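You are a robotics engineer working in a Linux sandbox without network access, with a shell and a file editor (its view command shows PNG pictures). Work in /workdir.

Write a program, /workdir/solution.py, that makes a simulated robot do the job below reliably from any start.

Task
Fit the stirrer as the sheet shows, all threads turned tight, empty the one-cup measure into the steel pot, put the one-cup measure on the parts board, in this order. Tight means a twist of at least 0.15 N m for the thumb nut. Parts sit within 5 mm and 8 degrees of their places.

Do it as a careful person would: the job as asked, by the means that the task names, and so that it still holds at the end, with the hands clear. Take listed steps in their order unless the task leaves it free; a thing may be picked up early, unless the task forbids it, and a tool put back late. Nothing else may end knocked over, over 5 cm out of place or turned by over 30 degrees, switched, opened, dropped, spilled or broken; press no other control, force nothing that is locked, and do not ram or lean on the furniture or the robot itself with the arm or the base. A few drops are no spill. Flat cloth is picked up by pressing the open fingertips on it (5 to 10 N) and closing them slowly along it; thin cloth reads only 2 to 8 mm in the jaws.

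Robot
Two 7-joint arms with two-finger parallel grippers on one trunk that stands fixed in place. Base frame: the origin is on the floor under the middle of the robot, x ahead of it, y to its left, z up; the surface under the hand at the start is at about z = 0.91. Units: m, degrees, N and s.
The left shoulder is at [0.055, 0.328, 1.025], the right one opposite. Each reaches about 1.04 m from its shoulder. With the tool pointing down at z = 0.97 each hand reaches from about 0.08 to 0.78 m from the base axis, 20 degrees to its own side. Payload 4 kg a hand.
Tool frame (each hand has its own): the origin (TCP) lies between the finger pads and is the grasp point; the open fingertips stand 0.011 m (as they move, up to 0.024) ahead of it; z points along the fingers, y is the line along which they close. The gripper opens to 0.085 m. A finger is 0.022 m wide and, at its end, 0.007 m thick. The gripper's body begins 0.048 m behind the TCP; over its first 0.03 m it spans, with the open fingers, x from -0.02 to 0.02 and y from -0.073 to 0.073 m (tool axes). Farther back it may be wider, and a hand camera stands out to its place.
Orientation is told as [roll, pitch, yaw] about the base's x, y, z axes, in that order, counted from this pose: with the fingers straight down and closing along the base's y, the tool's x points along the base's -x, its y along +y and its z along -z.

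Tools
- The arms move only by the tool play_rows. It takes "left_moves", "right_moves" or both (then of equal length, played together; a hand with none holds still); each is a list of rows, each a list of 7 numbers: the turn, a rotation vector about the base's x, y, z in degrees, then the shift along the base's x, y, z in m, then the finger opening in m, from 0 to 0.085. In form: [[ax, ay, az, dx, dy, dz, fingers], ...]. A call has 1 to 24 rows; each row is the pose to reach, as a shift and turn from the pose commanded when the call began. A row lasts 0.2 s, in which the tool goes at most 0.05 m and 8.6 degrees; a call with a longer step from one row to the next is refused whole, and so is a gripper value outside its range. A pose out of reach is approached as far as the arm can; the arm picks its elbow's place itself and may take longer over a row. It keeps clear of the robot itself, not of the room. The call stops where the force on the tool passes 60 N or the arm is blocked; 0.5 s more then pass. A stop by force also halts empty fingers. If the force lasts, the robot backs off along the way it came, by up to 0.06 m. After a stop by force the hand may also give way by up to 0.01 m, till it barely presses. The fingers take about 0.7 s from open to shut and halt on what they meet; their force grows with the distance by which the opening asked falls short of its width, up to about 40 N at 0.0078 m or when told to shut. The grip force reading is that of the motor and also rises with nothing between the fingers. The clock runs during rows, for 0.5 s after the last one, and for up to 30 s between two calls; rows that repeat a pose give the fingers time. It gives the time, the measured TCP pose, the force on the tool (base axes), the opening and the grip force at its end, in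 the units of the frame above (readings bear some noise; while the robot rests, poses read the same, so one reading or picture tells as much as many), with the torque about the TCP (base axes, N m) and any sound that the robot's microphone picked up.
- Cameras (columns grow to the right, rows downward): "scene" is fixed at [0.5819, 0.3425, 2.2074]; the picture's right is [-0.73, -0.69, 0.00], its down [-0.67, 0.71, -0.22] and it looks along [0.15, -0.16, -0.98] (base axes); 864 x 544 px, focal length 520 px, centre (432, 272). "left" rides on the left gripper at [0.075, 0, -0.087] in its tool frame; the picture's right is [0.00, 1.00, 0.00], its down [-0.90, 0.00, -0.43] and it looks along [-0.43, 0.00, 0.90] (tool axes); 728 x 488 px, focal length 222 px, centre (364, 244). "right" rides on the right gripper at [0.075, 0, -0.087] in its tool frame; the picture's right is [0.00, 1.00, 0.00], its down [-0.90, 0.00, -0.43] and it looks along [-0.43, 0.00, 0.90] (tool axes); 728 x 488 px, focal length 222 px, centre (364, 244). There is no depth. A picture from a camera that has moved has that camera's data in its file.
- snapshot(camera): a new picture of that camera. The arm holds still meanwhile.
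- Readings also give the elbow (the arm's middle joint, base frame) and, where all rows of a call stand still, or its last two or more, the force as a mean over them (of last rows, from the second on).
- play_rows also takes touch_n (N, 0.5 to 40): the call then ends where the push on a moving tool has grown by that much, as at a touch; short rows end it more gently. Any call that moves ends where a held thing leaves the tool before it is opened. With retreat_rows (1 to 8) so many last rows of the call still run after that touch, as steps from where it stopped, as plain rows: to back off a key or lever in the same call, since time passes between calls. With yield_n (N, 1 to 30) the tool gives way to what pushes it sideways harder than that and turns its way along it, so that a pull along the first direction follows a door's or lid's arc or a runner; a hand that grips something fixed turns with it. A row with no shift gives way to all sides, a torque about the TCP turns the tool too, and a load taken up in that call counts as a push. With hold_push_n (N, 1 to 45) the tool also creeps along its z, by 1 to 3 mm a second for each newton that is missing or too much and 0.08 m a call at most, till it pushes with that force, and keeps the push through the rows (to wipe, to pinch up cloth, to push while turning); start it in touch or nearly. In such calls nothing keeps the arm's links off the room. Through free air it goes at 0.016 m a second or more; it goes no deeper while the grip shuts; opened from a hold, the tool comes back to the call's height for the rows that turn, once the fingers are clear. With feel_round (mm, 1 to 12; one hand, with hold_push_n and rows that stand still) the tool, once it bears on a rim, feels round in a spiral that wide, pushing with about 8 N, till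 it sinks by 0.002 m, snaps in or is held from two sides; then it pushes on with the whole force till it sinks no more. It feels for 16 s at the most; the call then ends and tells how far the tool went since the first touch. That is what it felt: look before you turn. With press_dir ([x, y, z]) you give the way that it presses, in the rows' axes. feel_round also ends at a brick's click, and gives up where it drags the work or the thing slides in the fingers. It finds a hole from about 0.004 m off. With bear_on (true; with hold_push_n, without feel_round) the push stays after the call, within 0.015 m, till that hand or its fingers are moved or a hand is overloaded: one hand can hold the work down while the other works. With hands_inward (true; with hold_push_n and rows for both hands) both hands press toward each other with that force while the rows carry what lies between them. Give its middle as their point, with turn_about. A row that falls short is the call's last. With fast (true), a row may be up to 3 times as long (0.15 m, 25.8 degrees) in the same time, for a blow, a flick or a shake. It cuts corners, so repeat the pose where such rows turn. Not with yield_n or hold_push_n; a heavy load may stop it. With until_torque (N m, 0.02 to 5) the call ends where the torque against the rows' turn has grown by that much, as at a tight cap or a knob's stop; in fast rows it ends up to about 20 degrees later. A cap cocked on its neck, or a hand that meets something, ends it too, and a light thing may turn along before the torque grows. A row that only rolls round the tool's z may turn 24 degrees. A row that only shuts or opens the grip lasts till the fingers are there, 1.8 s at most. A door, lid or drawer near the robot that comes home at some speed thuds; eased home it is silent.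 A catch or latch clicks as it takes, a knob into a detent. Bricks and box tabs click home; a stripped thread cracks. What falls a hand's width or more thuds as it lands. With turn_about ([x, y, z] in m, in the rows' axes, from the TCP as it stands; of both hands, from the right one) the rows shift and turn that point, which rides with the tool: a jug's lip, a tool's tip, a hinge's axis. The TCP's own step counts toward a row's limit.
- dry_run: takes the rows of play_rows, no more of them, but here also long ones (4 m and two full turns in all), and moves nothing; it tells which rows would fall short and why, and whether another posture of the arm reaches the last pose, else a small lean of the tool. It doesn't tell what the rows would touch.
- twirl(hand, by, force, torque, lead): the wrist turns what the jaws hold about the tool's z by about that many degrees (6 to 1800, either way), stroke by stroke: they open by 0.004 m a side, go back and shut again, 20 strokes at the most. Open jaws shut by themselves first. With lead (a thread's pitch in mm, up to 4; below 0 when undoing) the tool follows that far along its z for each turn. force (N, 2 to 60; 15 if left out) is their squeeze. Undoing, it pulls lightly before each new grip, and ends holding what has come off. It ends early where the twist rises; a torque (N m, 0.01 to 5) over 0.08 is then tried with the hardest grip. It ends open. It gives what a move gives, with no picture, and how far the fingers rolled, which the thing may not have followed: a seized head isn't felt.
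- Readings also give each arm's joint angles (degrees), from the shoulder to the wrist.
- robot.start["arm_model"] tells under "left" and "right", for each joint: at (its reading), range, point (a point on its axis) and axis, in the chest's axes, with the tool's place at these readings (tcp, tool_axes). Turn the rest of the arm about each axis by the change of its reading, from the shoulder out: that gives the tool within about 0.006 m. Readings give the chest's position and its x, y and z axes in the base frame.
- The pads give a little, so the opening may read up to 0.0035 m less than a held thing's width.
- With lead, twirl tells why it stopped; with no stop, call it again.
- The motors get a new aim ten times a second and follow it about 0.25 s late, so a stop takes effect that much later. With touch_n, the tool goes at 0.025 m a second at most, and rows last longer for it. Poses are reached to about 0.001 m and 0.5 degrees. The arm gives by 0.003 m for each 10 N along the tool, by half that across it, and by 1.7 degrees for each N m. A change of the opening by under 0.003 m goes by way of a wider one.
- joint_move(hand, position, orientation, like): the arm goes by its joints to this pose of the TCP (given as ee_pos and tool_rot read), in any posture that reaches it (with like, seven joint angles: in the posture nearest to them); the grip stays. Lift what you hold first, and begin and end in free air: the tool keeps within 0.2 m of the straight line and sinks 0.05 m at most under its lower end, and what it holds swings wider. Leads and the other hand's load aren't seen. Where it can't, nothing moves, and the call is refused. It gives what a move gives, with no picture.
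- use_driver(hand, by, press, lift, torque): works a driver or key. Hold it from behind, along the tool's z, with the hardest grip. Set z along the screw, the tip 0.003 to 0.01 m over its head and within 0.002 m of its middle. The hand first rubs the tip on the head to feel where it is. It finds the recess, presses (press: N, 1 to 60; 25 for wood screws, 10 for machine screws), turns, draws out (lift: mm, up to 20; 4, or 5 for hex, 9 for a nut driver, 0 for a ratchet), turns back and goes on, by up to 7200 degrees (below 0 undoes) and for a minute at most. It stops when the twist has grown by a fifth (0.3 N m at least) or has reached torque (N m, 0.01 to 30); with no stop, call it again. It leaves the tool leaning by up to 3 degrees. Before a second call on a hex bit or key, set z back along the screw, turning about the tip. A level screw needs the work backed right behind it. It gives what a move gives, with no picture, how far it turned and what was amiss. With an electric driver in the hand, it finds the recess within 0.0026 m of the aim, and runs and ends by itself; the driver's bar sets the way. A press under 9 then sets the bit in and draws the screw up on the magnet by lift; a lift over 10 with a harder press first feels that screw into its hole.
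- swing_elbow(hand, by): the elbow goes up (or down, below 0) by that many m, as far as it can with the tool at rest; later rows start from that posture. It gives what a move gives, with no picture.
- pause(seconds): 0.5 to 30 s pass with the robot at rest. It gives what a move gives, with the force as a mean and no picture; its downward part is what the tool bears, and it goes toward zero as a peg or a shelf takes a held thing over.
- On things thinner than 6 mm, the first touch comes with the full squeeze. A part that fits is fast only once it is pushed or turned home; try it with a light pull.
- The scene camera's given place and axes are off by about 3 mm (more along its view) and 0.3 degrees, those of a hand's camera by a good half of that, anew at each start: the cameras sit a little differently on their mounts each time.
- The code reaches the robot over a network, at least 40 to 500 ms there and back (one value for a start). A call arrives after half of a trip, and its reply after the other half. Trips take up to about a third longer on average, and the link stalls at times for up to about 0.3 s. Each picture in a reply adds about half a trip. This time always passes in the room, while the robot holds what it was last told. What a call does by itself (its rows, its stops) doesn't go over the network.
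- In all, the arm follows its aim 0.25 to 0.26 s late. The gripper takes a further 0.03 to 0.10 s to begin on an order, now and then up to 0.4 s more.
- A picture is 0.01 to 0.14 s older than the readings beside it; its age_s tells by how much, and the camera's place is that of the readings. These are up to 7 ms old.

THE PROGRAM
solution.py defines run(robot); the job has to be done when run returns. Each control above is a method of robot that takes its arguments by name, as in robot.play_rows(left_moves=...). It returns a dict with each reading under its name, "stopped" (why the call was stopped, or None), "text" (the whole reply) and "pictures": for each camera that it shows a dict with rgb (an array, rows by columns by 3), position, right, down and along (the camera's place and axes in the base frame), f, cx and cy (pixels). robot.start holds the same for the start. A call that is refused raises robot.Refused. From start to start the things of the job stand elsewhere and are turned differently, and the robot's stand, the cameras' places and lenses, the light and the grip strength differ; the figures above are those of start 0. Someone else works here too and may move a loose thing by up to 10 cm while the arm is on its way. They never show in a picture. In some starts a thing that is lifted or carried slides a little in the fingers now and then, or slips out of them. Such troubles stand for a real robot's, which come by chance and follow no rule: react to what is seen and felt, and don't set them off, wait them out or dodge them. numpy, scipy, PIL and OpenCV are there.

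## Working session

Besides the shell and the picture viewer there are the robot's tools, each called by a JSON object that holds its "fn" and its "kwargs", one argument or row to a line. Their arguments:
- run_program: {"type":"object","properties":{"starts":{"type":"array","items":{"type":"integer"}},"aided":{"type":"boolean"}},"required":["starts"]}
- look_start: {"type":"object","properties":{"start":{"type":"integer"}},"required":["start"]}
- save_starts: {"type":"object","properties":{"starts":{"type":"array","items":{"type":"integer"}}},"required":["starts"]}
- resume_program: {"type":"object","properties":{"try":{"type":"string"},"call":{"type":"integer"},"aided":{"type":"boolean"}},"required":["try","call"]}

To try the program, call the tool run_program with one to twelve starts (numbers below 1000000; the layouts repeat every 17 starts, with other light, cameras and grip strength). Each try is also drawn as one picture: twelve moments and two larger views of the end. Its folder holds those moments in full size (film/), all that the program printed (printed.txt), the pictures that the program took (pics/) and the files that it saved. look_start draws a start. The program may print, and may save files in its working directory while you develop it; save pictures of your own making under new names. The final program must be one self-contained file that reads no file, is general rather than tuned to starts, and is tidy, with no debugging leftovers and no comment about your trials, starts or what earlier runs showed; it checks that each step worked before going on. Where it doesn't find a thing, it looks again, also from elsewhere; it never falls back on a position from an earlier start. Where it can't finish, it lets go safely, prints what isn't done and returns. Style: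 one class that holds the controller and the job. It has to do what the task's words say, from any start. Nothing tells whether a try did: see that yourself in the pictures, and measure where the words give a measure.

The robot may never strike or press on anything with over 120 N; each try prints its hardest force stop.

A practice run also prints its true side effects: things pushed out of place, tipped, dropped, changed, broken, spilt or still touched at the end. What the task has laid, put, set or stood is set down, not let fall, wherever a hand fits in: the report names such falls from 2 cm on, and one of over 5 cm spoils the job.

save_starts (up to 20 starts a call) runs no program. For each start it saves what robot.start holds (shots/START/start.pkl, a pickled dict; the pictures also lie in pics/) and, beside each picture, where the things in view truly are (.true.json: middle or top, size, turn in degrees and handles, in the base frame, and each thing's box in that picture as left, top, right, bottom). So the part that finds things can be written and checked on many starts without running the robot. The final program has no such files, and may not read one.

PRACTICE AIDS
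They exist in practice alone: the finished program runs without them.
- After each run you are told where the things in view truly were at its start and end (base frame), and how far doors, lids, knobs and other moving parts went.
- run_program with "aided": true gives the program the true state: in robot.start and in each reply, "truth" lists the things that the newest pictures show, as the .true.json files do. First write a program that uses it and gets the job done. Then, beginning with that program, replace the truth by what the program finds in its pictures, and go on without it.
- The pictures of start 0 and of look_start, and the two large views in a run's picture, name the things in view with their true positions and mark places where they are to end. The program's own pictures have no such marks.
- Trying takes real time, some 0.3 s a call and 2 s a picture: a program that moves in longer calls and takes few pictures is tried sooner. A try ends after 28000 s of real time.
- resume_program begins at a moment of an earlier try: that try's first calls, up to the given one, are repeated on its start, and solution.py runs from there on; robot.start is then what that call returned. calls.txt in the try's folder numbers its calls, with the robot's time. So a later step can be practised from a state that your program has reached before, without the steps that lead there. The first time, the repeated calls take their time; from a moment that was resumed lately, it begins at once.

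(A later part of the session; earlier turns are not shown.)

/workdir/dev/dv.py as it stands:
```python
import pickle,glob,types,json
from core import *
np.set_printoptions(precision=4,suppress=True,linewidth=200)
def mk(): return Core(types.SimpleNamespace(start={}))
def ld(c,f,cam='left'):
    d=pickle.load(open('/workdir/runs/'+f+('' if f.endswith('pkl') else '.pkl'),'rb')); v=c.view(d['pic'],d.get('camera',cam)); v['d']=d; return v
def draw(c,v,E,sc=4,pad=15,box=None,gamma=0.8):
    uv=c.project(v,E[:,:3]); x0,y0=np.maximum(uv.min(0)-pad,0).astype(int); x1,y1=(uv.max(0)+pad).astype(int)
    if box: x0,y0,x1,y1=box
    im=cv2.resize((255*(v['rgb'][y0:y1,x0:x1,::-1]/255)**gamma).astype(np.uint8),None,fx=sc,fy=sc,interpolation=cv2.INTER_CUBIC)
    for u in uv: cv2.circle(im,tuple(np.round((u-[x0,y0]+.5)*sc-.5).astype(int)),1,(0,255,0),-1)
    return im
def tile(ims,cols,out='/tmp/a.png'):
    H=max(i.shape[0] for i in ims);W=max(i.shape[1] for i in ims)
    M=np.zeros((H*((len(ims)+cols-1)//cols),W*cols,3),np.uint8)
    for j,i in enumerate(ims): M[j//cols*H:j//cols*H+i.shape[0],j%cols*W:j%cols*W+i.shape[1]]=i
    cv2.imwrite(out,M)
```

```bash
cd /workdir; sed -n 420,914p dev/job.py
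```

```text
    def note(self, *what):
        pass

    def seek(self, name, around, reach):
        """Looks for a thing on the counter from high up, and from elsewhere if need be."""
        around = at_height(around, SHAPES[name][2])
        for aside in (0.0, 0.1, -0.1):
            place = vec(np.clip(around[0] - 0.1, 0.36, 0.55), around[1] + aside, COUNTER + 0.31)
            self.opening["left"] = OPEN
            self.travel(place, lean(self.outward(place) / 3, 30))
            seen = self.find(name, self.look(), around, reach)
            if seen:
                return seen
        raise RuntimeError(f"the {name} is not to be seen")

    # ---------------------------------------------------------------- gripping

    @staticmethod
    def grip_pose(name, place, angle, tool):
        aim, ahead = GRIPS[name][:2]
        return place + yaw(angle) @ aim - ahead * tool[:, 2], tool

    def close_on(self, name):
        if abs(self.fingers(0.0) - GRIPS[name][3]) > 0.003:
            raise RuntimeError(f"the fingers did not close properly on the {name}")

    def grasp(self, name, seen, azimuth_for, tilt):
        """Closes the fingers on a thing, looking again at each stage; azimuth_for gives the hand's for the thing's angle."""
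        def tool_for(place, angle):
            return lean(azimuth_for(angle), self.tilt_for(place + GRIPS[name][0] + 0.07 * UP, azimuth_for(angle), tilt))

        for _ in range(5):
            place, tool = self.grip_pose(name, *seen, tool_for(*seen))
            self.travel(place + 0.06 * UP, tool, place[2] + 0.06 if length(self.pose()[0] - place) < 0.15 else COUNTER + 0.22)
            last, seen = seen, self.find(name, self.look(), at_height(seen[0], SHAPES[name][2]), 0.12)
            if not seen:
                raise RuntimeError(f"the {name} is not where it was")
            if length((seen[0] - last[0])[:2]) > 0.015:
                continue
            place, tool = self.grip_pose(name, *seen, tool_for(*seen))
            self.opening["left"] = GRIPS[name][2]
            self.move((place + 0.04 * UP, tool))
            if self.lower(0.04, 5.0, 0.005):
                raise RuntimeError(f"something is in the way to the {name}")
            view = self.look()
            still = self.find(name, view, seen[0], 0.008, least=0.35)
            if still and length(self.grip_pose(name, *still, tool)[0] - view["tcp"]) < 0.007:
                self.move(self.grip_pose(name, *still, tool))
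                self.close_on(name)
                here, tool = self.taken_at = self.pose()
                self.held = name, tool.T @ (still[0] - here), tool.T @ yaw(still[1])
                return still
        raise RuntimeError(f"the {name} does not stay in its place")

    def pick(self, name, azimuth_for, tilt, lift=0.03):
        if not self.held:
            self.grasp(name, self.seek(name, self.board[0], 0.3), azimuth_for, tilt)
            self.rise(lift)

    def measure_held(self, view, extra=None, spin=(3, 3, 3)):
        """Measures again how the thing sits in the fingers."""
        name, offset, turned = self.held
        outline = SHAPES[name][0] if extra is None else np.r_[SHAPES[name][0], extra]
        place, axes = view["tcp"] + view["tool"] @ offset, view["tool"] @ turned
        place, axes, share = self.fit(view, outline, place, axes, 0.002, vec(*spin), (8, 5, 3, 2, 1.5))
        self.note("held " + name, place, axes, 0, share)
        if share > 0.45:
            self.held = name, view["tool"].T @ (place - view["tcp"]), view["tool"].T @ axes

    def holding_at(self, place, angle):
        """The tool's pose that has the held thing upright at this place and angle."""
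        _, offset, turned = self.held
        tool = yaw(angle) @ turned.T
        return place - tool @ offset, tool

    def angle_for(self, azimuth, goal=0.0, period=0):
        """The held thing's angle that brings the hand nearest to an azimuth: any, or a goal give or take whole periods."""
        angle = azimuth - azimuth_of(self.held[2].T)
        return angle + wrap(goal - angle, period) if period else angle

    def held_place(self):
        here, tool = self.pose()
        return here + tool @ self.held[1]

    def let_go(self, clear=0.05):
        self.fingers(GRIPS[self.held[0]][2])
        self.rise(clear)

    def feed(self, place, angle, point, clear, stuck, spacing):
        """Lowers the held thing from clear above a place, with a point of it as the guide.

        Where it catches more than stuck above the place, it is lifted and tried all round at that spacing."""
        point = self.held[1] + self.held[2] @ point
        for aside in [np.zeros(3)] + [k * spacing * heading(a) for k in (1, 2) for a in range(0, 360, 90 // k)]:
            self.settle(*self.holding_at(place + aside + clear * UP, angle), point)
            self.lower(clear + 0.004, 2.5)
            if self.held_place()[2] < place[2] + stuck:
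                return
            self.rise(max(place[2] + clear - self.held_place()[2], 0.003))
        raise RuntimeError(f"the {self.held[0]} does not go into its place")

    def put_back(self):
        """Sets what is held down where it was taken from."""
        place, tool = self.taken_at
        self.travel(place + 0.08 * UP, tool, RIM + (0.2 if self.held[0] == "thermometer" else 0.15))
        self.lower(0.07, 3.0, 0.004) or self.lower(0.03)
        self.let_go()

    # ---------------------------------------------------------------- the pot

    def find_handle(self, view):
        score, _, angle = self.search(view, "pot handle", self.pot, 0.0)[0]
        self.note("handle", self.pot, yaw(angle), score, 0)
        if score > 0.4:
            axes = self.fit(view, SHAPES["pot handle"][0], self.pot, yaw(angle), vec(0, 0, 0.002), vec(0, 0, 2))[1]
            self.handle = bearing(axes[:, 0])
            self.note("handle", self.pot, axes, score, 0)
        return score > 0.4

    def check_pot(self, view):
        """Tells whether the pot is where it was; if not, finds it and moves along what is known of the parts in it."""
        place, axes, share = self.fit(view, SHAPES["pot"][0], self.pot, np.eye(3), vec(0.003, 0.003, 0), 0.0)
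        self.note("pot", place, axes, 0, share)
        if share > 0.35 and length(place - self.pot) < 0.003:
            self.pot = place if share > 0.6 else self.pot
            return True
        seen = self.find("pot", view, self.pot, 0.12, 0.0, 0.35)
        if not seen:
            raise RuntimeError("the pot is not where it was")
        shift, self.pot = seen[0] - self.pot, seen[0]
        self.find_handle(view)
        if self.shaft is not None:
            self.shaft = self.shaft + shift
        return False

    def hover(self, pose_for, over, *measuring):
        """Brings the held thing to a pose over the pot and measures both it and the pot again."""
        for _ in range(3):
            self.travel(*pose_for(), over)
            view = self.look()
            self.measure_held(view, *measuring)
            if self.check_pot(view):
                return
        raise RuntimeError("the pot does not stay in its place")

    def above_pot(self, z, azimuth=None):
        azimuth = self.outward(self.pot) if azimuth is None else azimuth
        place = at_height(self.pot, z)
        return place, lean(azimuth, self.tilt_for(place, azimuth))

    def find_shaft(self, name, z):
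        """Looks straight down on the paddle's shaft or its stud with the TCP at this height."""
        _, tool = self.above_pot(z)
        self.opening["left"] = OPEN
        for _ in range(2):
            place = at_height(self.shaft - tool @ MOUNT_AT, z)
            self.move((place, tool))
            view = self.look()
            seen = self.find(name, view, at_height(self.shaft, SHAPES[name][2]), 0.006 if name == "shaft" else 0.003, 0.0)
            if seen:
                self.shaft = at_height(seen[0], SHAFT_TOP)
                return view
            z += 0.015
        raise RuntimeError(f"the paddle's {name} is not to be seen")

    def hex_angle(self, view):
        """Which way a flat of the shaft's hexagon faces: the bright shoulder shows beside the flats."""
        rings = np.stack([ring(radius, 0.004, n=72)[:, :3] for radius in np.linspace(0.0036, 0.0045, 5)])
        light = np.log(self.sample(view, self.shaft + rings)[0].mean(2) + 5)
        return np.degrees(np.angle((light * np.exp(6j * np.arctan2(rings[..., 1], rings[..., 0]))).sum())) / 6

    # ---------------------------------------------------------------- the steps

    def prepare(self):
        rows = [[0, 0, 0, 0, 0, z, OPEN] for z in (0.02, 0.05, 0.07)]
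        self.call("play_rows", left_moves=rows, right_moves=rows)
        self.change_posture("right", *RIGHT_PARK, [20, 4, 0, 90, 0, 50, 0])
        self.change_posture("left", vec(0.5, 0.2, COUNTER + 0.31), lean(-5, 30), [9, 4, 0, 78, 0, 68, 0])
        for hand in ("left", "right"):
            self.calibrate(hand)
        self.pot = self.seek("pot", vec(0.7, 0.2, 0), 0.3)[0]
        self.move(self.above_pot(COUNTER + 0.29))
        view = self.look()
        self.check_pot(view)
        if not self.find_handle(view):
            raise RuntimeError("the pot's handle is not to be seen")
        self.board = self.seek("board", vec(0.48, -0.1, 0), 0.25)

    def fit_paddle(self):
        azimuth = self.outward(self.pot)
        tilt = self.tilt_for(at_height(self.pot, RIM + 0.15), azimuth)
        self.pick("paddle", lambda angle: np.clip(azimuth - wrap(self.handle - angle, 90), -70, 10), tilt)

        def over_pot():
            return self.holding_at(at_height(self.pot, RIM + 0.045), self.angle_for(azimuth, self.handle, 90))

        self.hover(over_pot, RIM + 0.15, placed(SHAPES["shaft"][0], (SHAFT_TOP - POT_FLOOR) * UP, np.eye(3)))
        self.move(over_pot())
        self.lower(RIM + 0.03 - POT_FLOOR, 5.0, 0.005) or self.lower(0.025)
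        if abs(self.held_place()[2] - POT_FLOOR) > 0.008:
            raise RuntimeError("the paddle did not reach the pot's floor")
        self.let_go(0.07)
        self.shaft = at_height(self.pot, SHAFT_TOP)

    def fit_bridge(self):
        if not self.held:
            self.find_shaft("shaft", SHAFT_TOP + 0.04)
        azimuth = wrap(self.handle + 90, 180)
        self.pick("bridge", lambda angle: wrap(angle + 60, 180) - 60, self.tilt_for(at_height(self.pot, RIM + 0.1), azimuth))

        def above(z):
            return self.holding_at(at_height(self.shaft, z), self.angle_for(azimuth, self.handle + 90, 180))

        self.hover(lambda: above(RIM + 0.085), RIM + 0.1, ring(0.0076, n=16), (1, 1, 2))
        self.settle(*above(STUD_TOP + 0.015), self.held[1])
        self.lower(0.05)
        if BRIDGE_TOP + 0.005 < self.held_place()[2] < STUD_TOP + 0.003:
            self.follow([self.pose()] * 8, feel_round=3, hold_push_n=10, press_dir=[0, 0, -1])
        if abs(self.held_place()[2] - BRIDGE_TOP) > 0.005:
            raise RuntimeError("the bridge did not go down over the shaft")
        self.let_go()

    def fit_crank(self):
        if not self.held:
            self.hex = self.handle + wrap(self.hex_angle(self.find_shaft("shaft", SHAFT_TOP + 0.04)) - self.handle, 60)
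            self.note("hex", self.shaft, yaw(self.hex), 0, 0)

        def knob(z):
            return at_height(self.shaft + CRANK_ARM * heading(self.hex), z)

        self.pick("crank", lambda angle: angle + 90, self.tilt_for(knob(RIM + 0.11), self.hex + 90))
        self.hover(lambda: self.holding_at(knob(RIM + 0.07), self.hex), RIM + 0.11, None, (2, 2, 2))
        self.feed(knob(CRANK_TOP), self.hex, vec(-CRANK_ARM, 0, 0), 0.022, 0.003, 0.0008)
        self.let_go(0.035)

    def nut_pose(self, azimuth, top=NUT_TOP):
        return self.grip_pose("nut", at_height(self.shaft, top), 0.0, lean(azimuth, self.stroke_range()[0]))

    def stroke_range(self):
        """The tool's tilt and the azimuths between which the hand turns the nut."""
        middle = self.outward(self.shaft)
        return self.tilt_for(at_height(self.shaft, NUT_TOP + 0.02), middle + 36), middle + 36, middle - 36

    def turned(self, by, rate):
        """Poses that turn the tool about the shaft."""
        here, tool = self.pose()
        return [(self.shaft + yaw(a) @ (here - self.shaft), yaw(a) @ tool)
                for a in np.linspace(0, by, int(np.ceil(abs(by) / rate)) + 1)[1:]]

    def start_nut(self):
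        if not self.held:
            self.find_shaft("stud", STUD_TOP + 0.055)
        tilt, first, last = self.stroke_range()
        self.pick("nut", lambda _: -70, tilt)
        aside = 0.05 * heading(self.handle + 180)
        self.hover(lambda: self.holding_at(at_height(self.shaft + aside, STUD_TOP + 0.06), self.angle_for(first)),
                   RIM + 0.11, None, (0, 0, 0))
        self.move(self.holding_at(at_height(self.shaft, STUD_TOP + 0.05), self.angle_for(first)))
        self.feed(at_height(self.shaft, NUT_TOP + 0.006), self.angle_for(first), np.zeros(3), 0.009, 0.002, 0.0012)
        self.follow([self.pose()] * 3 + self.turned(last - first, 8.0), hold_push_n=8, press_dir=[0, 0, -1])
        self.release_nut()

    def run_nut_down(self):
        """Turns the nut stroke by stroke, pressing the paddle on to the pot's floor so that it does not turn along."""
        _, first, last = self.stroke_range()
        self.opening["left"] = 0.036
        self.move(self.nut_pose(first))
        for _ in range(45):
            self.close_on("nut")
            poses = [self.pose()] * 2 + self.turned(last - first, 8.2)
            poses += [(*poses[-1], 0.036)] + [self.nut_pose(a) for a in np.linspace(last, first, 11)[1:]]
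            if self.follow(poses, until_torque=0.13, hold_push_n=12, press_dir=[0, 0, -1]):
                return
        raise RuntimeError("the nut does not come to its seat")

    def release_nut(self):
        if self.now["left_ft_force"][2] > 4:
            self.press(1)
        self.fingers(0.036)

    def twist_nut(self, by):
        """Turns the gripped nut and tells with what twist it then resists."""
        poses = self.turned(by, 1.0)
        self.follow(poses + poses[-1:])
        return np.mean([self.call("pause", seconds=0.5)["left_wrist_torque"][2] for _ in range(4)])

    def twist_up_to(self, goal, step):
        """Turns the nut on in small steps till it resists with this twist. Gives the most that it took."""
        most = 0.0
        for aside in (0, -15, -7):
            self.release_nut()
            self.move(self.nut_pose(self.stroke_range()[1] + aside, NUT_TOP + 0.003))
            self.close_on("nut")
            self.press(16)
            for _ in range(14):
                most = max(most, self.twist_nut(-step))
                if most > goal:
                    return most
        return most

    def crank_angle(self, view):
        knob = self.red_knob(view, at_height(self.shaft, CRANK_TOP), 0.06)
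        if knob is None:
            raise RuntimeError("the crank is not to be seen")
        return bearing(knob - self.shaft)

    def tighten_nut(self):
        """The nut drags the crank to the end of its play, so it is overtightened and eased till the crank is square."""
        if self.twist_up_to(0.31, 3.0) > 0.27:
            self.press(24)
            before = self.crank_angle(self.look())
            for _ in range(14):
                self.twist_nut(2.0)
                if wrap(self.crank_angle(self.look()) - before) > 6.5:
                    break
        twist = self.twist_up_to(0.21, 2.0)
        self.release_nut()
        self.rise(0.05)
        if twist < 0.19:
            raise RuntimeError("the nut does not get tight")

    def align_stirrer(self):
        """Turns and slides the whole stirrer by its nut till it stands as the sheet shows."""
        for _ in range(4):
            self.opening["left"] = OPEN
            self.move(self.above_pot(RIM + 0.11))
            view = self.look()
            self.check_pot(view)
            angle = self.crank_angle(view)
            knob = at_height(self.shaft + CRANK_ARM * heading(angle), CRANK_TOP)
            knob, axes, share = self.fit(view, SHAPES["crank"][0], knob, yaw(angle), vec(0.003, 0.003, 0), vec(0, 0, 3))
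            self.note("crank", knob, axes, 0, share)
            self.shaft = at_height(knob - CRANK_ARM * axes[:, 0], SHAFT_TOP)
            twist, shift = wrap(self.handle - 2 - bearing(axes[:, 0])), at_height(self.pot - self.shaft, 0)
            if abs(twist) < 2.5 and length(shift) < 0.002:
                return
            twist = np.clip(twist, -60, 60)
            place, tool = self.nut_pose(self.outward(self.shaft) - twist / 2, NUT_TOP + 0.002)
            self.opening["left"] = 0.045
            self.move((place + 0.03 * UP, tool), (place, tool))
            self.close_on("nut")
            poses = self.turned(twist, 3.0) + self.turned(twist, 3.0)[-1:] * 3
            self.follow([(p + shift * (k + 1) / len(poses), a) for k, (p, a) in enumerate(poses)])
            self.shaft = self.shaft + shift
            self.fingers(0.045)
            self.rise(0.04)
        raise RuntimeError("the stirrer does not stay in the middle of the pot")

    def find_hole(self):
        """Finds the bridge's small hole, at whichever end it is."""
        guess = at_height(self.shaft + HOLE_SPACING * heading(wrap(self.handle + 90, 180)), BRIDGE_TOP)
        place = at_height(guess, RIM + 0.095)
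        azimuth = self.outward(place)
        self.opening["left"] = OPEN
        self.travel(place, lean(azimuth, self.tilt_for(place, azimuth)), RIM + 0.1)
        view = self.look()
        seen = self.find("bridge", view, at_height(self.shaft, BRIDGE_TOP), 0.012, 0.0)
        if not seen:
            raise RuntimeError("the bridge is not to be seen")
        guess = seen[0] + HOLE_SPACING * heading(wrap(seen[1], 180))
        self.hole, axes, share = self.fit(view, ring(0.0027, n=16), guess, np.eye(3), vec(0.0005, 0.0005, 0), 0.0, (2, 1.5))
        self.note("hole", self.hole, axes, length(self.hole - guess) * 1e3, share)

    def measure_stem(self):
        """Shows the thermometer to the right camera from two sides and finds where its tip is."""
        station, tilt = vec(0.55, -0.05, COUNTER + 0.29), np.degrees(np.arccos(-self.held[2][2, 2]))
        self.travel(station, lean(0, tilt), station[2])
        self.measure_held(self.look(), None, (0, 0, 0))
        self.move((station + vec(-0.02, -0.15, -0.05), lean(50, 58)), hand="right")
        directions, offsets = [], []
        for azimuth in (0, -70):
            self.move((station, lean(azimuth, tilt)))
            view, (here, tool) = self.look("right"), self.pose()
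            top, down = here + tool @ self.held[1], -tool @ self.held[2][:, 2]
            side = np.cross(top - view["at"], down)
            side /= length(side)
            depth, across = np.arange(0.03, STEM - 0.004, 0.001), np.arange(-0.035, 0.035, 0.0002)
            rgb, _ = self.sample(view, top + depth[:, None, None] * down + across[:, None] * side)
            left, right = (rgb - np.roll(rgb, k, 1) for k in (14, -14))
            ridge = np.minimum(np.sqrt(np.maximum((left * right).mean(2), 0)) - 0.25 * abs(left - right).mean(2), 30)
            score, tip = max((ridge[np.arange(len(depth)), np.round(175 + (a + (b - a) * depth / STEM) / 0.0002).astype(int)].mean(), b)
                             for a in np.arange(-0.001, 0.0011, 0.0005) for b in np.arange(-0.03, 0.03, 0.0001))
            self.note("stem", top + STEM * down + tip * side, tool, score, tip * 1e3)
            directions.append(self.held[2].T @ tool.T @ side)
            offsets.append(tip)
        self.move(RIGHT_PARK, hand="right")
        x, y = np.linalg.solve(np.array(directions)[:, :2], offsets)
        self.held = *self.held[:2], self.held[2] @ turn(np.degrees([y / STEM, -x / STEM, 0]))

    def fit_thermometer(self):
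        if not self.held:
            self.find_hole()
        azimuth = self.outward(self.hole) - 5
        tilt = self.tilt_for(at_height(self.hole, BRIDGE_TOP + STEM + 0.03), azimuth, 46)
        self.pick("thermometer", lambda _: -55, tilt, 0.08)
        self.measure_stem()
        angle = self.angle_for(azimuth)
        beside = at_height(self.hole + 0.2 * heading(self.handle + 225), BRIDGE_TOP + STEM + 0.06)
        self.travel(*self.holding_at(beside, angle), beside[2])
        self.move(self.holding_at(self.hole + (STEM + 0.02) * UP, angle))
        self.feed(self.hole + (STEM - 0.008) * UP, angle, -STEM * UP, 0.013, 0.002, 0.0015)
        self.lower(self.held_place()[2] - DIAL_TOP - 0.008, 4.0, 0.005) or self.lower(0.018)
        if abs(self.held_place()[2] - DIAL_TOP) > 0.005:
            raise RuntimeError("the thermometer did not go all the way in")
        self.let_go(0.06)

    def take_cup(self):
        """Grips the cup's handle from its end, having turned the cup on the spot if the arm cannot come from there."""
        if self.held:
            return
        seen = self.seek("cup", self.cup, 0.25)
        for _ in range(3):
            place, angle = seen
            fitting = [a for a in range(-90, 61, 5) if self.stretch(*self.grip_pose("cup", place, a + 180, lean(a, 55))) > SHORTEST]
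            twist = min((wrap(a + 180 - angle) for a in fitting), key=abs)
            if abs(twist) < 8:
                self.grasp("cup", seen, lambda angle: angle + 180, 55)
                return self.rise(0.02)
            azimuth = wrap(angle + twist / 2, 180) - twist / 2
            place, angle = self.grasp("cup", seen, lambda angle: azimuth + wrap(angle - azimuth, 180), 0)
            steps = np.linspace(0, twist, int(abs(twist) / 5) + 2)[1:]
            self.follow([self.holding_at(place, angle + a) for a in steps])
            self.let_go(0.07)
            seen = place, angle + twist
        raise RuntimeError("the cup's handle cannot be reached")

    def pouring(self, roll):
        """The tool's pose that has the cup's lip just over the open half of the pot."""
        _, offset, turned = self.held
        side = 90 + wrap(self.handle + 90, 180)
        tool = lean(side - 81, np.interp(roll, [0, 90, 160], [55, 72, 85])) @ yaw(roll)
        axis = tool @ turned[:, 2]
        low = -UP - 0.15 * max(1 - roll / 60, 0) * heading(side)
        low -= axis * (axis @ low)
        lip = at_height(self.pot + 0.072 * heading(side), RIM + np.interp(roll, [0, 50, 75], [0.08, 0.044, 0.024]))
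        return lip - CUP_RADIUS * low / length(low) - tool @ offset, tool

    def empty_cup(self):
        self.take_cup()
        self.hover(lambda: (self.pouring(0)[0] + 0.02 * UP, self.pouring(0)[1]), RIM + 0.1)
        self.move(self.pouring(0))
        self.follow([self.pouring(roll) for roll in np.r_[np.arange(5, 60, 5), np.arange(60, 146, 2), [145] * 4]])
        self.follow([self.pouring(roll) for roll in np.linspace(145, 0, 23)[1:]])
        self.look()

    def put_cup(self):
        middle, angle = self.board
        along = wrap(angle - 90, 180) + 90
        place = at_height(middle + 0.05 * heading(along), BOARD_TOP + CUP_HEIGHT)
        self.cup = place
        self.take_cup()
        self.travel(*self.holding_at(place + 0.02 * UP, along + 25), RIM + 0.1)
        self.measure_held(self.look())
        self.move(self.holding_at(place + 0.012 * UP, along + 25))
        if not self.lower(0.03):
            raise RuntimeError("the cup does not stand on the board")
        self.let_go(0.1)
        if not self.find("cup", self.look(), place, 0.02):
            raise RuntimeError("the cup is not to be seen on the board")

    # ---------------------------------------------------------------- the job

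    def attempt(self, step):
        """Does a step, backing off and beginning it again where it goes wrong. Tells whether it got done."""
        for _ in range(4):
            try:
                step()
                return True
            except (RuntimeError, self.robot.Refused) as trouble:
                print(f"Trouble: {trouble}.")
                self.back_off()
        return False

    def back_off(self):
        with suppress(RuntimeError, self.robot.Refused):
            if not self.held:
                self.fingers(min(max(self.now["left_gripper_width"] + 0.015, 0.036), OPEN))
            self.rise(0.04)

    def run(self):
        steps = [(self.prepare, "find the pot and the parts board"), (self.fit_paddle, "stand the paddle in the pot"),
                 (self.fit_bridge, "lay the bridge over the shaft"), (self.fit_crank, "put the crank on"),
                 (self.start_nut, "start the thumb nut"), (self.run_nut_down, "run the nut down"),
                 (self.tighten_nut, "tighten the nut"), (self.align_stirrer, "centre the stirrer"),
                 (self.fit_thermometer, "put the thermometer in"), (self.empty_cup, "empty the measure into the pot"),
                 (self.put_cup, "put the measure on the parts board")]
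        while steps and self.attempt(steps[0][0]):
            steps.pop(0)
        if self.held:
            self.attempt(self.put_back)
        print("Not done: " + "; ".join(words for _, words in steps) + "." if steps else "Done.")


def run(robot):
    StirrerJob(robot).run()
```

```bash
cd /workdir; cat dev/h2.py; cat dev/ed.py; cat dev/d2.py; grep -h twist runs/034_start0/log.txt | head -70 | cut -c1-170
```

```text
import pickle, json, traceback
np.set_printoptions(precision=4,suppress=True,linewidth=250)
TRUE={'pot':'steel pot','board':'parts board','paddle':'stirring paddle','shaft':'stirring paddle','hex':'stirring paddle','stud':'stirring paddle','bridge':'stirrer bridge','hole':'stirrer bridge','crank':'crank arm','nut':'thumb nut','thermometer':'milk thermometer','stem':'milk thermometer','cup':'one-cup measure','handle':'steel pot'}
class Dev(StirrerJob):
    def __init__(s,robot):
        s.f=open('log.txt','w'); s.n=0; s.T={}; s.k=0
        super().__init__(robot); s.upd(robot.start)
    def upd(s,o):
        for t in o.get('truth',[]):
            if 'centre' in t: s.T[t['name']]=dict(t,n=s.n)
    def log(s,*a): print(*a,file=s.f,flush=True)
    def state(s): return {k:v for k,v in s.__dict__.items() if k not in('robot','now','f','T','lastpic')}
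    def call(s,name,**k):
        if s.now['t']>1350: raise KeyError('dev time limit')
        o=super().call(name,**k); s.n+=1; s.upd(o)
        h='right' if ('right_moves' in k and 'left_moves' not in k) or k.get('hand')=='right' else 'left'
        if name=='pause': pass
        elif name not in('snapshot','dry_run'):
            extra=[l for l in o['text'].split('\n') if not l.startswith(('left_','right_','chest','t:','left joints','right joints'))]
            p,R=s.pose(h); import inspect
            who='<'.join(f.function for f in inspect.stack()[2:6] if f.function not in('run','<module>','attempt','wrapped','_run_code','run_path','_run_module_code'))
            s.log(' #%d'%s.n,who,h[0] if h=='right' else '','t%.0f'%o['t'],p,'az%.1f tl%.1f'%(azimuth_of(R),np.degrees(np.arccos(-R[2,2]))),'F',o[h+'_ft_force'],'T',o[h+'_wrist_torque'][2],'w',o[h+'_gripper_width'],*[e.replace("(left hand): ","").replace("the force on the tool changed by as much as was asked; the commanded pose now lies on the row's line, as far along as the tool got","TOUCH").replace("the torque grew by the amount asked; the commanded pose is now the measured one","TORQUE")[:260] for e in extra])
        else: s.lastpic=o
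        return o
    def look(s,camera='left'):
        v=super().look(camera); o=s.lastpic; s.k+=1; name='p%03d'%s.n
        d={k:x for k,x in {**s.now,**o}.items() if k!='pictures'}; d['pic']=o['pictures'][camera]; d['camera']=camera; d['state']=s.state()
        pickle.dump(d,open(name+'.pkl','wb')); s.log(' #%d'%s.n,'PIC',camera); return v
    CHEAT=False
    def find(s,name,view,around,reach,*a,**k):
        r=super().find(name,view,around,reach,*a,**k)
        if r is None and s.CHEAT and TRUE[name] in s.T and reach!=0.008:
            t=s.T[TRUE[name]]; y=t['yaw']; c=vec(*t['centre'])+{'pot':-.0945,'cup':-.0435,'crank':.0227}.get(name,0)*heading(y)
            s.log('!! MISSED',name); print('MISSED',name,s.n); return at_height(c,around[2]),y
        return r
    SPY=False
    def twist_nut(s,by):
        t=super().twist_nut(by); F=s.now['left_ft_force'][2]; z=s.pose()[0][2]
        if s.SPY: s.call('snapshot',camera='left')
        s.log('   twist %+.0f T%.3f F%.0f z%.4f w%.4f az%.1f'%(by,t,F,z,s.now['left_gripper_width'],azimuth_of(s.pose()[1])),[s.T[k]['yaw'] for k in('thumb nut','crank arm','stirring paddle')] if s.T and s.SPY else ''); return t
    def true(s,name):
        t=s.T.get(TRUE[name])
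        if not t: return ''
        c=vec(*t['centre']); y=t['yaw']; f,top=t['foot_top_z']
        c=c+{'pot':-.0945,'handle':-.0945,'cup':-.0435,'crank':.0227,'hole':.08}.get(name,0)*heading(y)
        return 'TRUE %s y%.0f tl%d z%.3f-%.3f%s'%(c[:2].round(4),y,t['tilt'],f,top,'' if t['n']==s.n else ' (old)')
    def note(s,name,place,axes,score,share):
        s.log('   >',name,place,'y%.1f tl%.1f'%(bearing(axes[:,0]),np.degrees(np.arccos(np.clip(axes[2,2],-1,1)))),'sc%.2f sh%.2f'%(score,share),s.true(name.split()[-1]))
for _n in 'prepare fit_paddle fit_bridge fit_crank start_nut run_nut_down tighten_nut align_stirrer fit_thermometer empty_cup put_cup'.split():
    def _w(n):
        def wrapped(s):
            s.log('==',n,'from call',s.n); pickle.dump(s.state(),open('state_%s_%d.pkl'%(n,s.n),'wb'))
            try: return getattr(StirrerJob,n)(s)
            except Exception as e:
                s.log('!!',n,repr(e)); raise
            finally: s.log('   truth:',*['\n      '+k+' '+s.true(k) for k in('pot','paddle','bridge','crank','nut','thermometer','cup') if s.T and n in('tighten_nut','align_stirrer','put_cup')])
        return wrapped
    setattr(Dev,_n,_w(_n))
STEPS='prepare fit_paddle fit_bridge fit_crank start_nut run_nut_down tighten_nut align_stirrer fit_thermometer empty_cup put_cup'.split()
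RESUME=None
def run(robot):
    s=Dev(robot)
    try:
        if RESUME is None: s.run()
        else:
            s.__dict__.update(pickle.loads(RESUME[1]))
            for n in STEPS[STEPS.index(RESUME[0]):]:
                if not s.attempt(getattr(s,n)) or n==RESUME[2]: break
    except RuntimeError as e:
        print('FAILED',e); s.look()
import sys
class Ed:
    def __init__(s,f='job.py'): s.f='/workdir/dev/'+f; s.s=open(s.f).read()
    def __call__(s,a,b,n=1):
        assert s.s.count(a)>=1,('missing',a)
        if n==1: assert s.s.count(a)==1,(s.s.count(a),a)
        s.s=s.s.replace(a,b)
    def method(s,name,new):
        import re
        m=re.search(r'(    @staticmethod\n)?    def %s\(.*?(?=\n    def |\n    @staticmethod|\n    # ------|\n\ndef )'%name,s.s,re.S); assert m,name
        s.s=s.s[:m.start()]+new.strip('\n')+'\n'+s.s[m.end():] if new else s.s[:m.start()]+s.s[m.end()+1:]
    def __enter__(s): return s
    def __exit__(s,t,*a):
        if t is None: open(s.f,'w').write(s.s); import ast; ast.parse(s.s)
import pickle,glob,types,json,time
from job import *
from dv import tile
np.set_printoptions(precision=4,suppress=True,linewidth=200)
class Off(StirrerJob):
    def note(s,name,place,axes,score,share): print('   >',name,place,'y%.1f tl%.1f'%(bearing(axes[:,0]),np.degrees(np.arccos(np.clip(axes[2,2],-1,1)))),'sc%.2f sh%.2f'%(score,share))
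def ld(f,cam='left'):
    f=sorted(glob.glob('/workdir/runs/'+f+('' if f.endswith('pkl') else '.pkl')))[-1]
    d=pickle.load(open(f,'rb')); d.setdefault('left_gripper_width',0.085); d.setdefault('right_gripper_width',0.085); c=Off(types.SimpleNamespace(start=d))
    if 'state' in d: c.__dict__.update(d['state'])
    else: c.mount['left']=(MOUNT_AT+[.0004,-.0002,-.0025],turn([-.02,0,.06])@MOUNT_AXES)
    v=c.view(d['pic'],d.get('camera',cam)); v['d']=d; return c,v
def draw(c,v,E,sc=4,pad=15,box=None,gamma=0.8):
    uv=c.project(v,E[:,:3]); x0,y0=np.maximum(uv.min(0)-pad,0).astype(int); x1,y1=(uv.max(0)+pad).astype(int)
    if box: x0,y0,x1,y1=box
    im=cv2.resize((255*(v['rgb'][y0:y1,x0:x1,::-1]/255)**gamma).astype(np.uint8),None,fx=sc,fy=sc,interpolation=cv2.INTER_CUBIC)
    for u in uv: cv2.circle(im,tuple(np.round((u-[x0,y0]+.5)*sc-.5).astype(int)),1,(0,255,0),-1)
    return im
 #166 fingers<release_nut<twist_up_to<tighten_nut  t474 [0.7609 0.1541 1.1011] az-3.5 tl41.0 F [-0.7, 0.5, -0.5] T -0.03 w 0.0355
 #167 move<twist_up_to<tighten_nut  t477 [0.7602 0.1509 1.1044] az22.3 tl40.2 F [0.0, 0.7, 0.8] T -0.01 w 0.0355
 #168 fingers<close_on<twist_up_to<tighten_nut  t478 [0.7602 0.151  1.1042] az22.2 tl40.2 F [0.2, 0.6, 2.0] T 0.02 w 0.0262
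 #169 press<twist_up_to<tighten_nut  t481 [0.76   0.151  1.1039] az22.2 tl41.2 F [-1.9, 0.0, 16.2] T 0.01 w 0.0262
 #170 twist_nut<twist_nut<twist_up_to<tighten_nut  t482 [0.7604 0.1517 1.1034] az19.2 tl41.4 F [-3.9, 0.6, 15.9] T 0.14 w 0.0262
   twist -3 T0.067 F17 z1.1034 w0.0262 az19.0 [-10.0, -73.0, -63.0]
 #176 twist_nut<twist_nut<twist_up_to<tighten_nut  t491 [0.7609 0.1519 1.1034] az16.3 tl41.4 F [-1.3, 1.5, 14.2] T 0.2 w 0.0262
   twist -3 T0.060 F15 z1.1034 w0.0262 az16.0 [-11.0, -74.0, -63.0]
 #182 twist_nut<twist_nut<twist_up_to<tighten_nut  t499 [0.761  0.1521 1.1032] az13.5 tl41.4 F [1.5, -0.2, 14.6] T 0.2 w 0.0262
   twist -3 T0.035 F12 z1.1032 w0.0262 az13.2 [-13.0, -74.0, -63.0]
 #188 twist_nut<twist_nut<twist_up_to<tighten_nut  t507 [0.761  0.1529 1.103 ] az10.5 tl41.2 F [-0.7, 1.1, 12.8] T 0.17 w 0.0256
   twist -3 T0.045 F14 z1.1030 w0.0256 az10.2 [-14.0, -74.0, -63.0]
 #194 twist_nut<twist_nut<twist_up_to<tighten_nut  t516 [0.761  0.1531 1.1029] az7.6 tl41.4 F [0.2, 0.2, 13.5] T 0.17 w 0.0256
   twist -3 T0.070 F13 z1.1029 w0.0256 az7.2 [-16.0, -74.0, -64.0]
 #200 twist_nut<twist_nut<twist_up_to<tighten_nut  t524 [0.7609 0.1535 1.1028] az4.7 tl41.3 F [0.3, -0.2, 13.2] T 0.18 w 0.0256
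   twist -3 T0.068 F13 z1.1028 w0.0256 az4.3 [-18.0, -74.0, -64.0]
 #206 twist_nut<twist_nut<twist_up_to<tighten_nut  t532 [0.7606 0.154  1.1025] az1.4 tl41.5 F [0.8, 0.0, 12.0] T 0.14 w 0.0256
   twist -3 T0.042 F13 z1.1025 w0.0256 az1.2 [-19.0, -74.0, -64.0]
 #212 twist_nut<twist_nut<twist_up_to<tighten_nut  t541 [0.7604 0.1541 1.1018] az-1.6 tl41.4 F [-0.8, -0.2, 12.2] T 0.23 w 0.0251
   twist -3 T0.070 F13 z1.1018 w0.0251 az-2.0 [-19.0, -75.0, -64.0]
 #218 twist_nut<twist_nut<twist_up_to<tighten_nut  t549 [0.7606 0.1546 1.1016] az-4.6 tl41.3 F [0.6, -0.5, 12.3] T 0.22 w 0.0251
   twist -3 T0.078 F13 z1.1016 w0.0251 az-4.9 [-21.0, -75.0, -64.0]
 #224 twist_nut<twist_nut<twist_up_to<tighten_nut  t558 [0.7608 0.1547 1.1019] az-7.5 tl41.5 F [0.9, 0.3, 13.2] T 0.25 w 0.0251
   twist -3 T0.092 F12 z1.1019 w0.0251 az-7.7 [-23.0, -76.0, -65.0]
 #230 twist_nut<twist_nut<twist_up_to<tighten_nut  t566 [0.7611 0.1545 1.1019] az-10.1 tl41.5 F [-2.1, -0.5, 12.4] T 0.28 w 0.0251
   twist -3 T0.103 F13 z1.1018 w0.0251 az-10.5 [-26.0, -77.0, -66.0]
 #236 twist_nut<twist_nut<twist_up_to<tighten_nut  t574 [0.7613 0.1543 1.1018] az-13.2 tl41.6 F [1.2, 0.0, 11.9] T 0.33 w 0.0251
   twist -3 T0.120 F11 z1.1018 w0.0251 az-13.7 [-28.0, -79.0, -68.0]
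 #242 twist_nut<twist_nut<twist_up_to<tighten_nut  t582 [0.7609 0.1546 1.1017] az-16.3 tl41.5 F [0.0, 0.9, 12.2] T 0.26 w 0.0251
   twist -3 T0.113 F12 z1.1017 w0.0251 az-16.6 [-31.0, -81.0, -70.0]
 #248 twist_nut<twist_nut<twist_up_to<tighten_nut  t591 [0.7601 0.1548 1.1016] az-19.5 tl41.4 F [-0.1, -0.1, 11.3] T 0.21 w 0.0251
   twist -3 T0.087 F12 z1.1016 w0.0251 az-19.8 [-34.0, -84.0, -72.0]
 #254 press<release_nut<twist_up_to<tighten_nut  t600 [0.7597 0.1554 1.102 ] az-19.7 tl40.4 F [-0.5, -0.6, 2.4] T -0.01 w 0.0251
 #255 fingers<release_nut<twist_up_to<tighten_nut  t601 [0.7597 0.1552 1.1006] az-19.8 tl39.9 F [-0.2, -0.3, 0.0] T 0.0 w 0.0363
 #256 move<twist_up_to<tighten_nut  t604 [0.7599 0.1524 1.1044] az6.9 tl40.1 F [0.7, -0.6, 0.1] T -0.01 w 0.0363
 #257 fingers<close_on<twist_up_to<tighten_nut  t605 [0.7599 0.1524 1.1049] az7.2 tl40.2 F [0.3, 0.1, -0.1] T 0.01 w 0.0257
 #258 press<twist_up_to<tighten_nut  t608 [0.7595 0.1524 1.1047] az7.3 tl41.3 F [-2.6, 0.6, 16.1] T -0.01 w 0.0257
 #259 twist_nut<twist_nut<twist_up_to<tighten_nut  t610 [0.7601 0.1529 1.1047] az4.8 tl41.3 F [-0.8, 0.6, 15.0] T 0.39 w 0.0257
   twist -3 T0.128 F15 z1.1047 w0.0257 az4.3 [-36.0, -85.0, -73.0]
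 #265 twist_nut<twist_nut<twist_up_to<tighten_nut  t618 [0.7601 0.153  1.1046] az1.7 tl41.7 F [0.6, -0.4, 16.1] T 0.35 w 0.0257
   twist -3 T0.120 F15 z1.1046 w0.0257 az1.2 [-38.0, -86.0, -74.0]
 #271 twist_nut<twist_nut<twist_up_to<tighten_nut  t626 [0.7595 0.1537 1.1048] az-1.2 tl41.7 F [0.4, 0.1, 14.5] T 0.32 w 0.0257
   twist -3 T0.115 F13 z1.1048 w0.0257 az-1.6 [-40.0, -87.0, -75.0]
 #277 twist_nut<twist_nut<twist_up_to<tighten_nut  t635 [0.7588 0.1543 1.1044] az-4.2 tl41.8 F [-0.5, -1.4, 15.0] T 0.37 w 0.0257
   twist -3 T0.122 F14 z1.1044 w0.0257 az-4.7 [-42.0, -89.0, -77.0]
 #283 twist_nut<twist_nut<twist_up_to<tighten_nut  t644 [0.7598 0.1544 1.1044] az-7.3 tl41.4 F [-0.6, 0.0, 15.7] T 0.29 w 0.0257
   twist -3 T0.110 F15 z1.1043 w0.0257 az-7.7 [-44.0, -90.0, -78.0]
 #289 twist_nut<twist_nut<twist_up_to<tighten_nut  t652 [0.7602 0.1544 1.1042] az-10.1 tl41.7 F [0.2, 0.8, 15.2] T 0.27 w 0.0259
   twist -3 T0.083 F15 z1.1041 w0.0259 az-10.5 [-45.0, -90.0, -78.0]
 #295 twist_nut<twist_nut<twist_up_to<tighten_nut  t660 [0.761  0.1547 1.1043] az-13.4 tl41.9 F [0.5, 0.6, 14.0] T 0.25 w 0.0259
   twist -3 T0.108 F14 z1.1042 w0.0259 az-13.7 [-45.0, -91.0, -79.0]
 #301 twist_nut<twist_nut<twist_up_to<tighten_nut  t668 [0.7614 0.1548 1.104 ] az-16.3 tl41.5 F [1.7, -0.1, 14.5] T 0.26 w 0.0259
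   twist -3 T0.118 F14 z1.1040 w0.0259 az-16.6 [-46.0, -91.0, -79.0]
 #307 twist_nut<twist_nut<twist_up_to<tighten_nut  t677 [0.7614 0.1549 1.1033] az-19.0 tl41.9 F [1.0, 1.1, 13.6] T 0.25 w 0.0259
   twist -3 T0.098 F14 z1.1033 w0.0259 az-19.4 [-46.0, -91.0, -79.0]
 #313 twist_nut<twist_nut<twist_up_to<tighten_nut  t685 [0.7613 0.1551 1.1031] az-22.2 tl41.5 F [-0.4, -0.3, 12.4] T 0.35 w 0.0256
   twist -3 T0.123 F13 z1.1031 w0.0256 az-22.7 [-47.0, -92.0, -80.0]
 #319 twist_nut<twist_nut<twist_up_to<tighten_nut  t694 [0.7615 0.1554 1.1029] az-25.2 tl41.7 F [0.6, 0.4, 13.3] T 0.31 w 0.0256
   twist -3 T0.100 F14 z1.1029 w0.0256 az-25.6 [-49.0, -93.0, -81.0]
 #325 twist_nut<twist_nut<twist_up_to<tighten_nut  t702 [0.7614 0.1557 1.1027] az-28.4 tl41.4 F [-0.2, 0.9, 13.5] T 0.12 w 0.0256
   twist -3 T0.053 F14 z1.1026 w0.0256 az-28.6 [-49.0, -93.0, -81.0]
 #331 twist_nut<twist_nut<twist_up_to<tighten_nut  t710 [0.7617 0.156  1.1024] az-31.3 tl41.4 F [-0.5, 0.4, 14.2] T 0.23 w 0.0251
   twist -3 T0.068 F13 z1.1024 w0.0251 az-31.5 [-50.0, -93.0, -81.0]
 #337 twist_nut<twist_nut<twist_up_to<tighten_nut  t719 [0.762  0.1561 1.1021] az-34.0 tl41.3 F [0.2, -0.6, 13.6] T 0.27 w 0.0251
   twist -3 T0.120 F13 z1.1021 w0.0251 az-34.5 [-50.0, -94.0, -81.0]
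 #343 press<release_nut<twist_up_to<tighten_nut  t728 [0.7608 0.1572 1.1024] az-34.8 tl40.4 F [-0.3, -1.6, 2.9] T 0.0 w 0.0251
 #344 fingers<release_nut<twist_up_to<tighten_nut  t729 [0.761  0.1573 1.1014] az-34.7 tl40.3 F [-0.3, -0.2, -0.6] T 0.0 w 0.036
 #345 move<twist_up_to<tighten_nut  t732 [0.7587 0.1519 1.1047] az15.2 tl40.0 F [-1.0, 0.3, 0.6] T 0.0 w 0.036
 #346 fingers<close_on<twist_up_to<tighten_nut  t734 [0.7587 0.1517 1.1048] az15.1 tl40.0 F [0.1, -0.7, 0.4] T 0.02 w 0.0255
 #347 press<twist_up_to<tighten_nut  t736 [0.7584 0.1517 1.1046] az15.2 tl41.1 F [-1.4, -1.2, 15.4] T 0.06 w 0.0255
```

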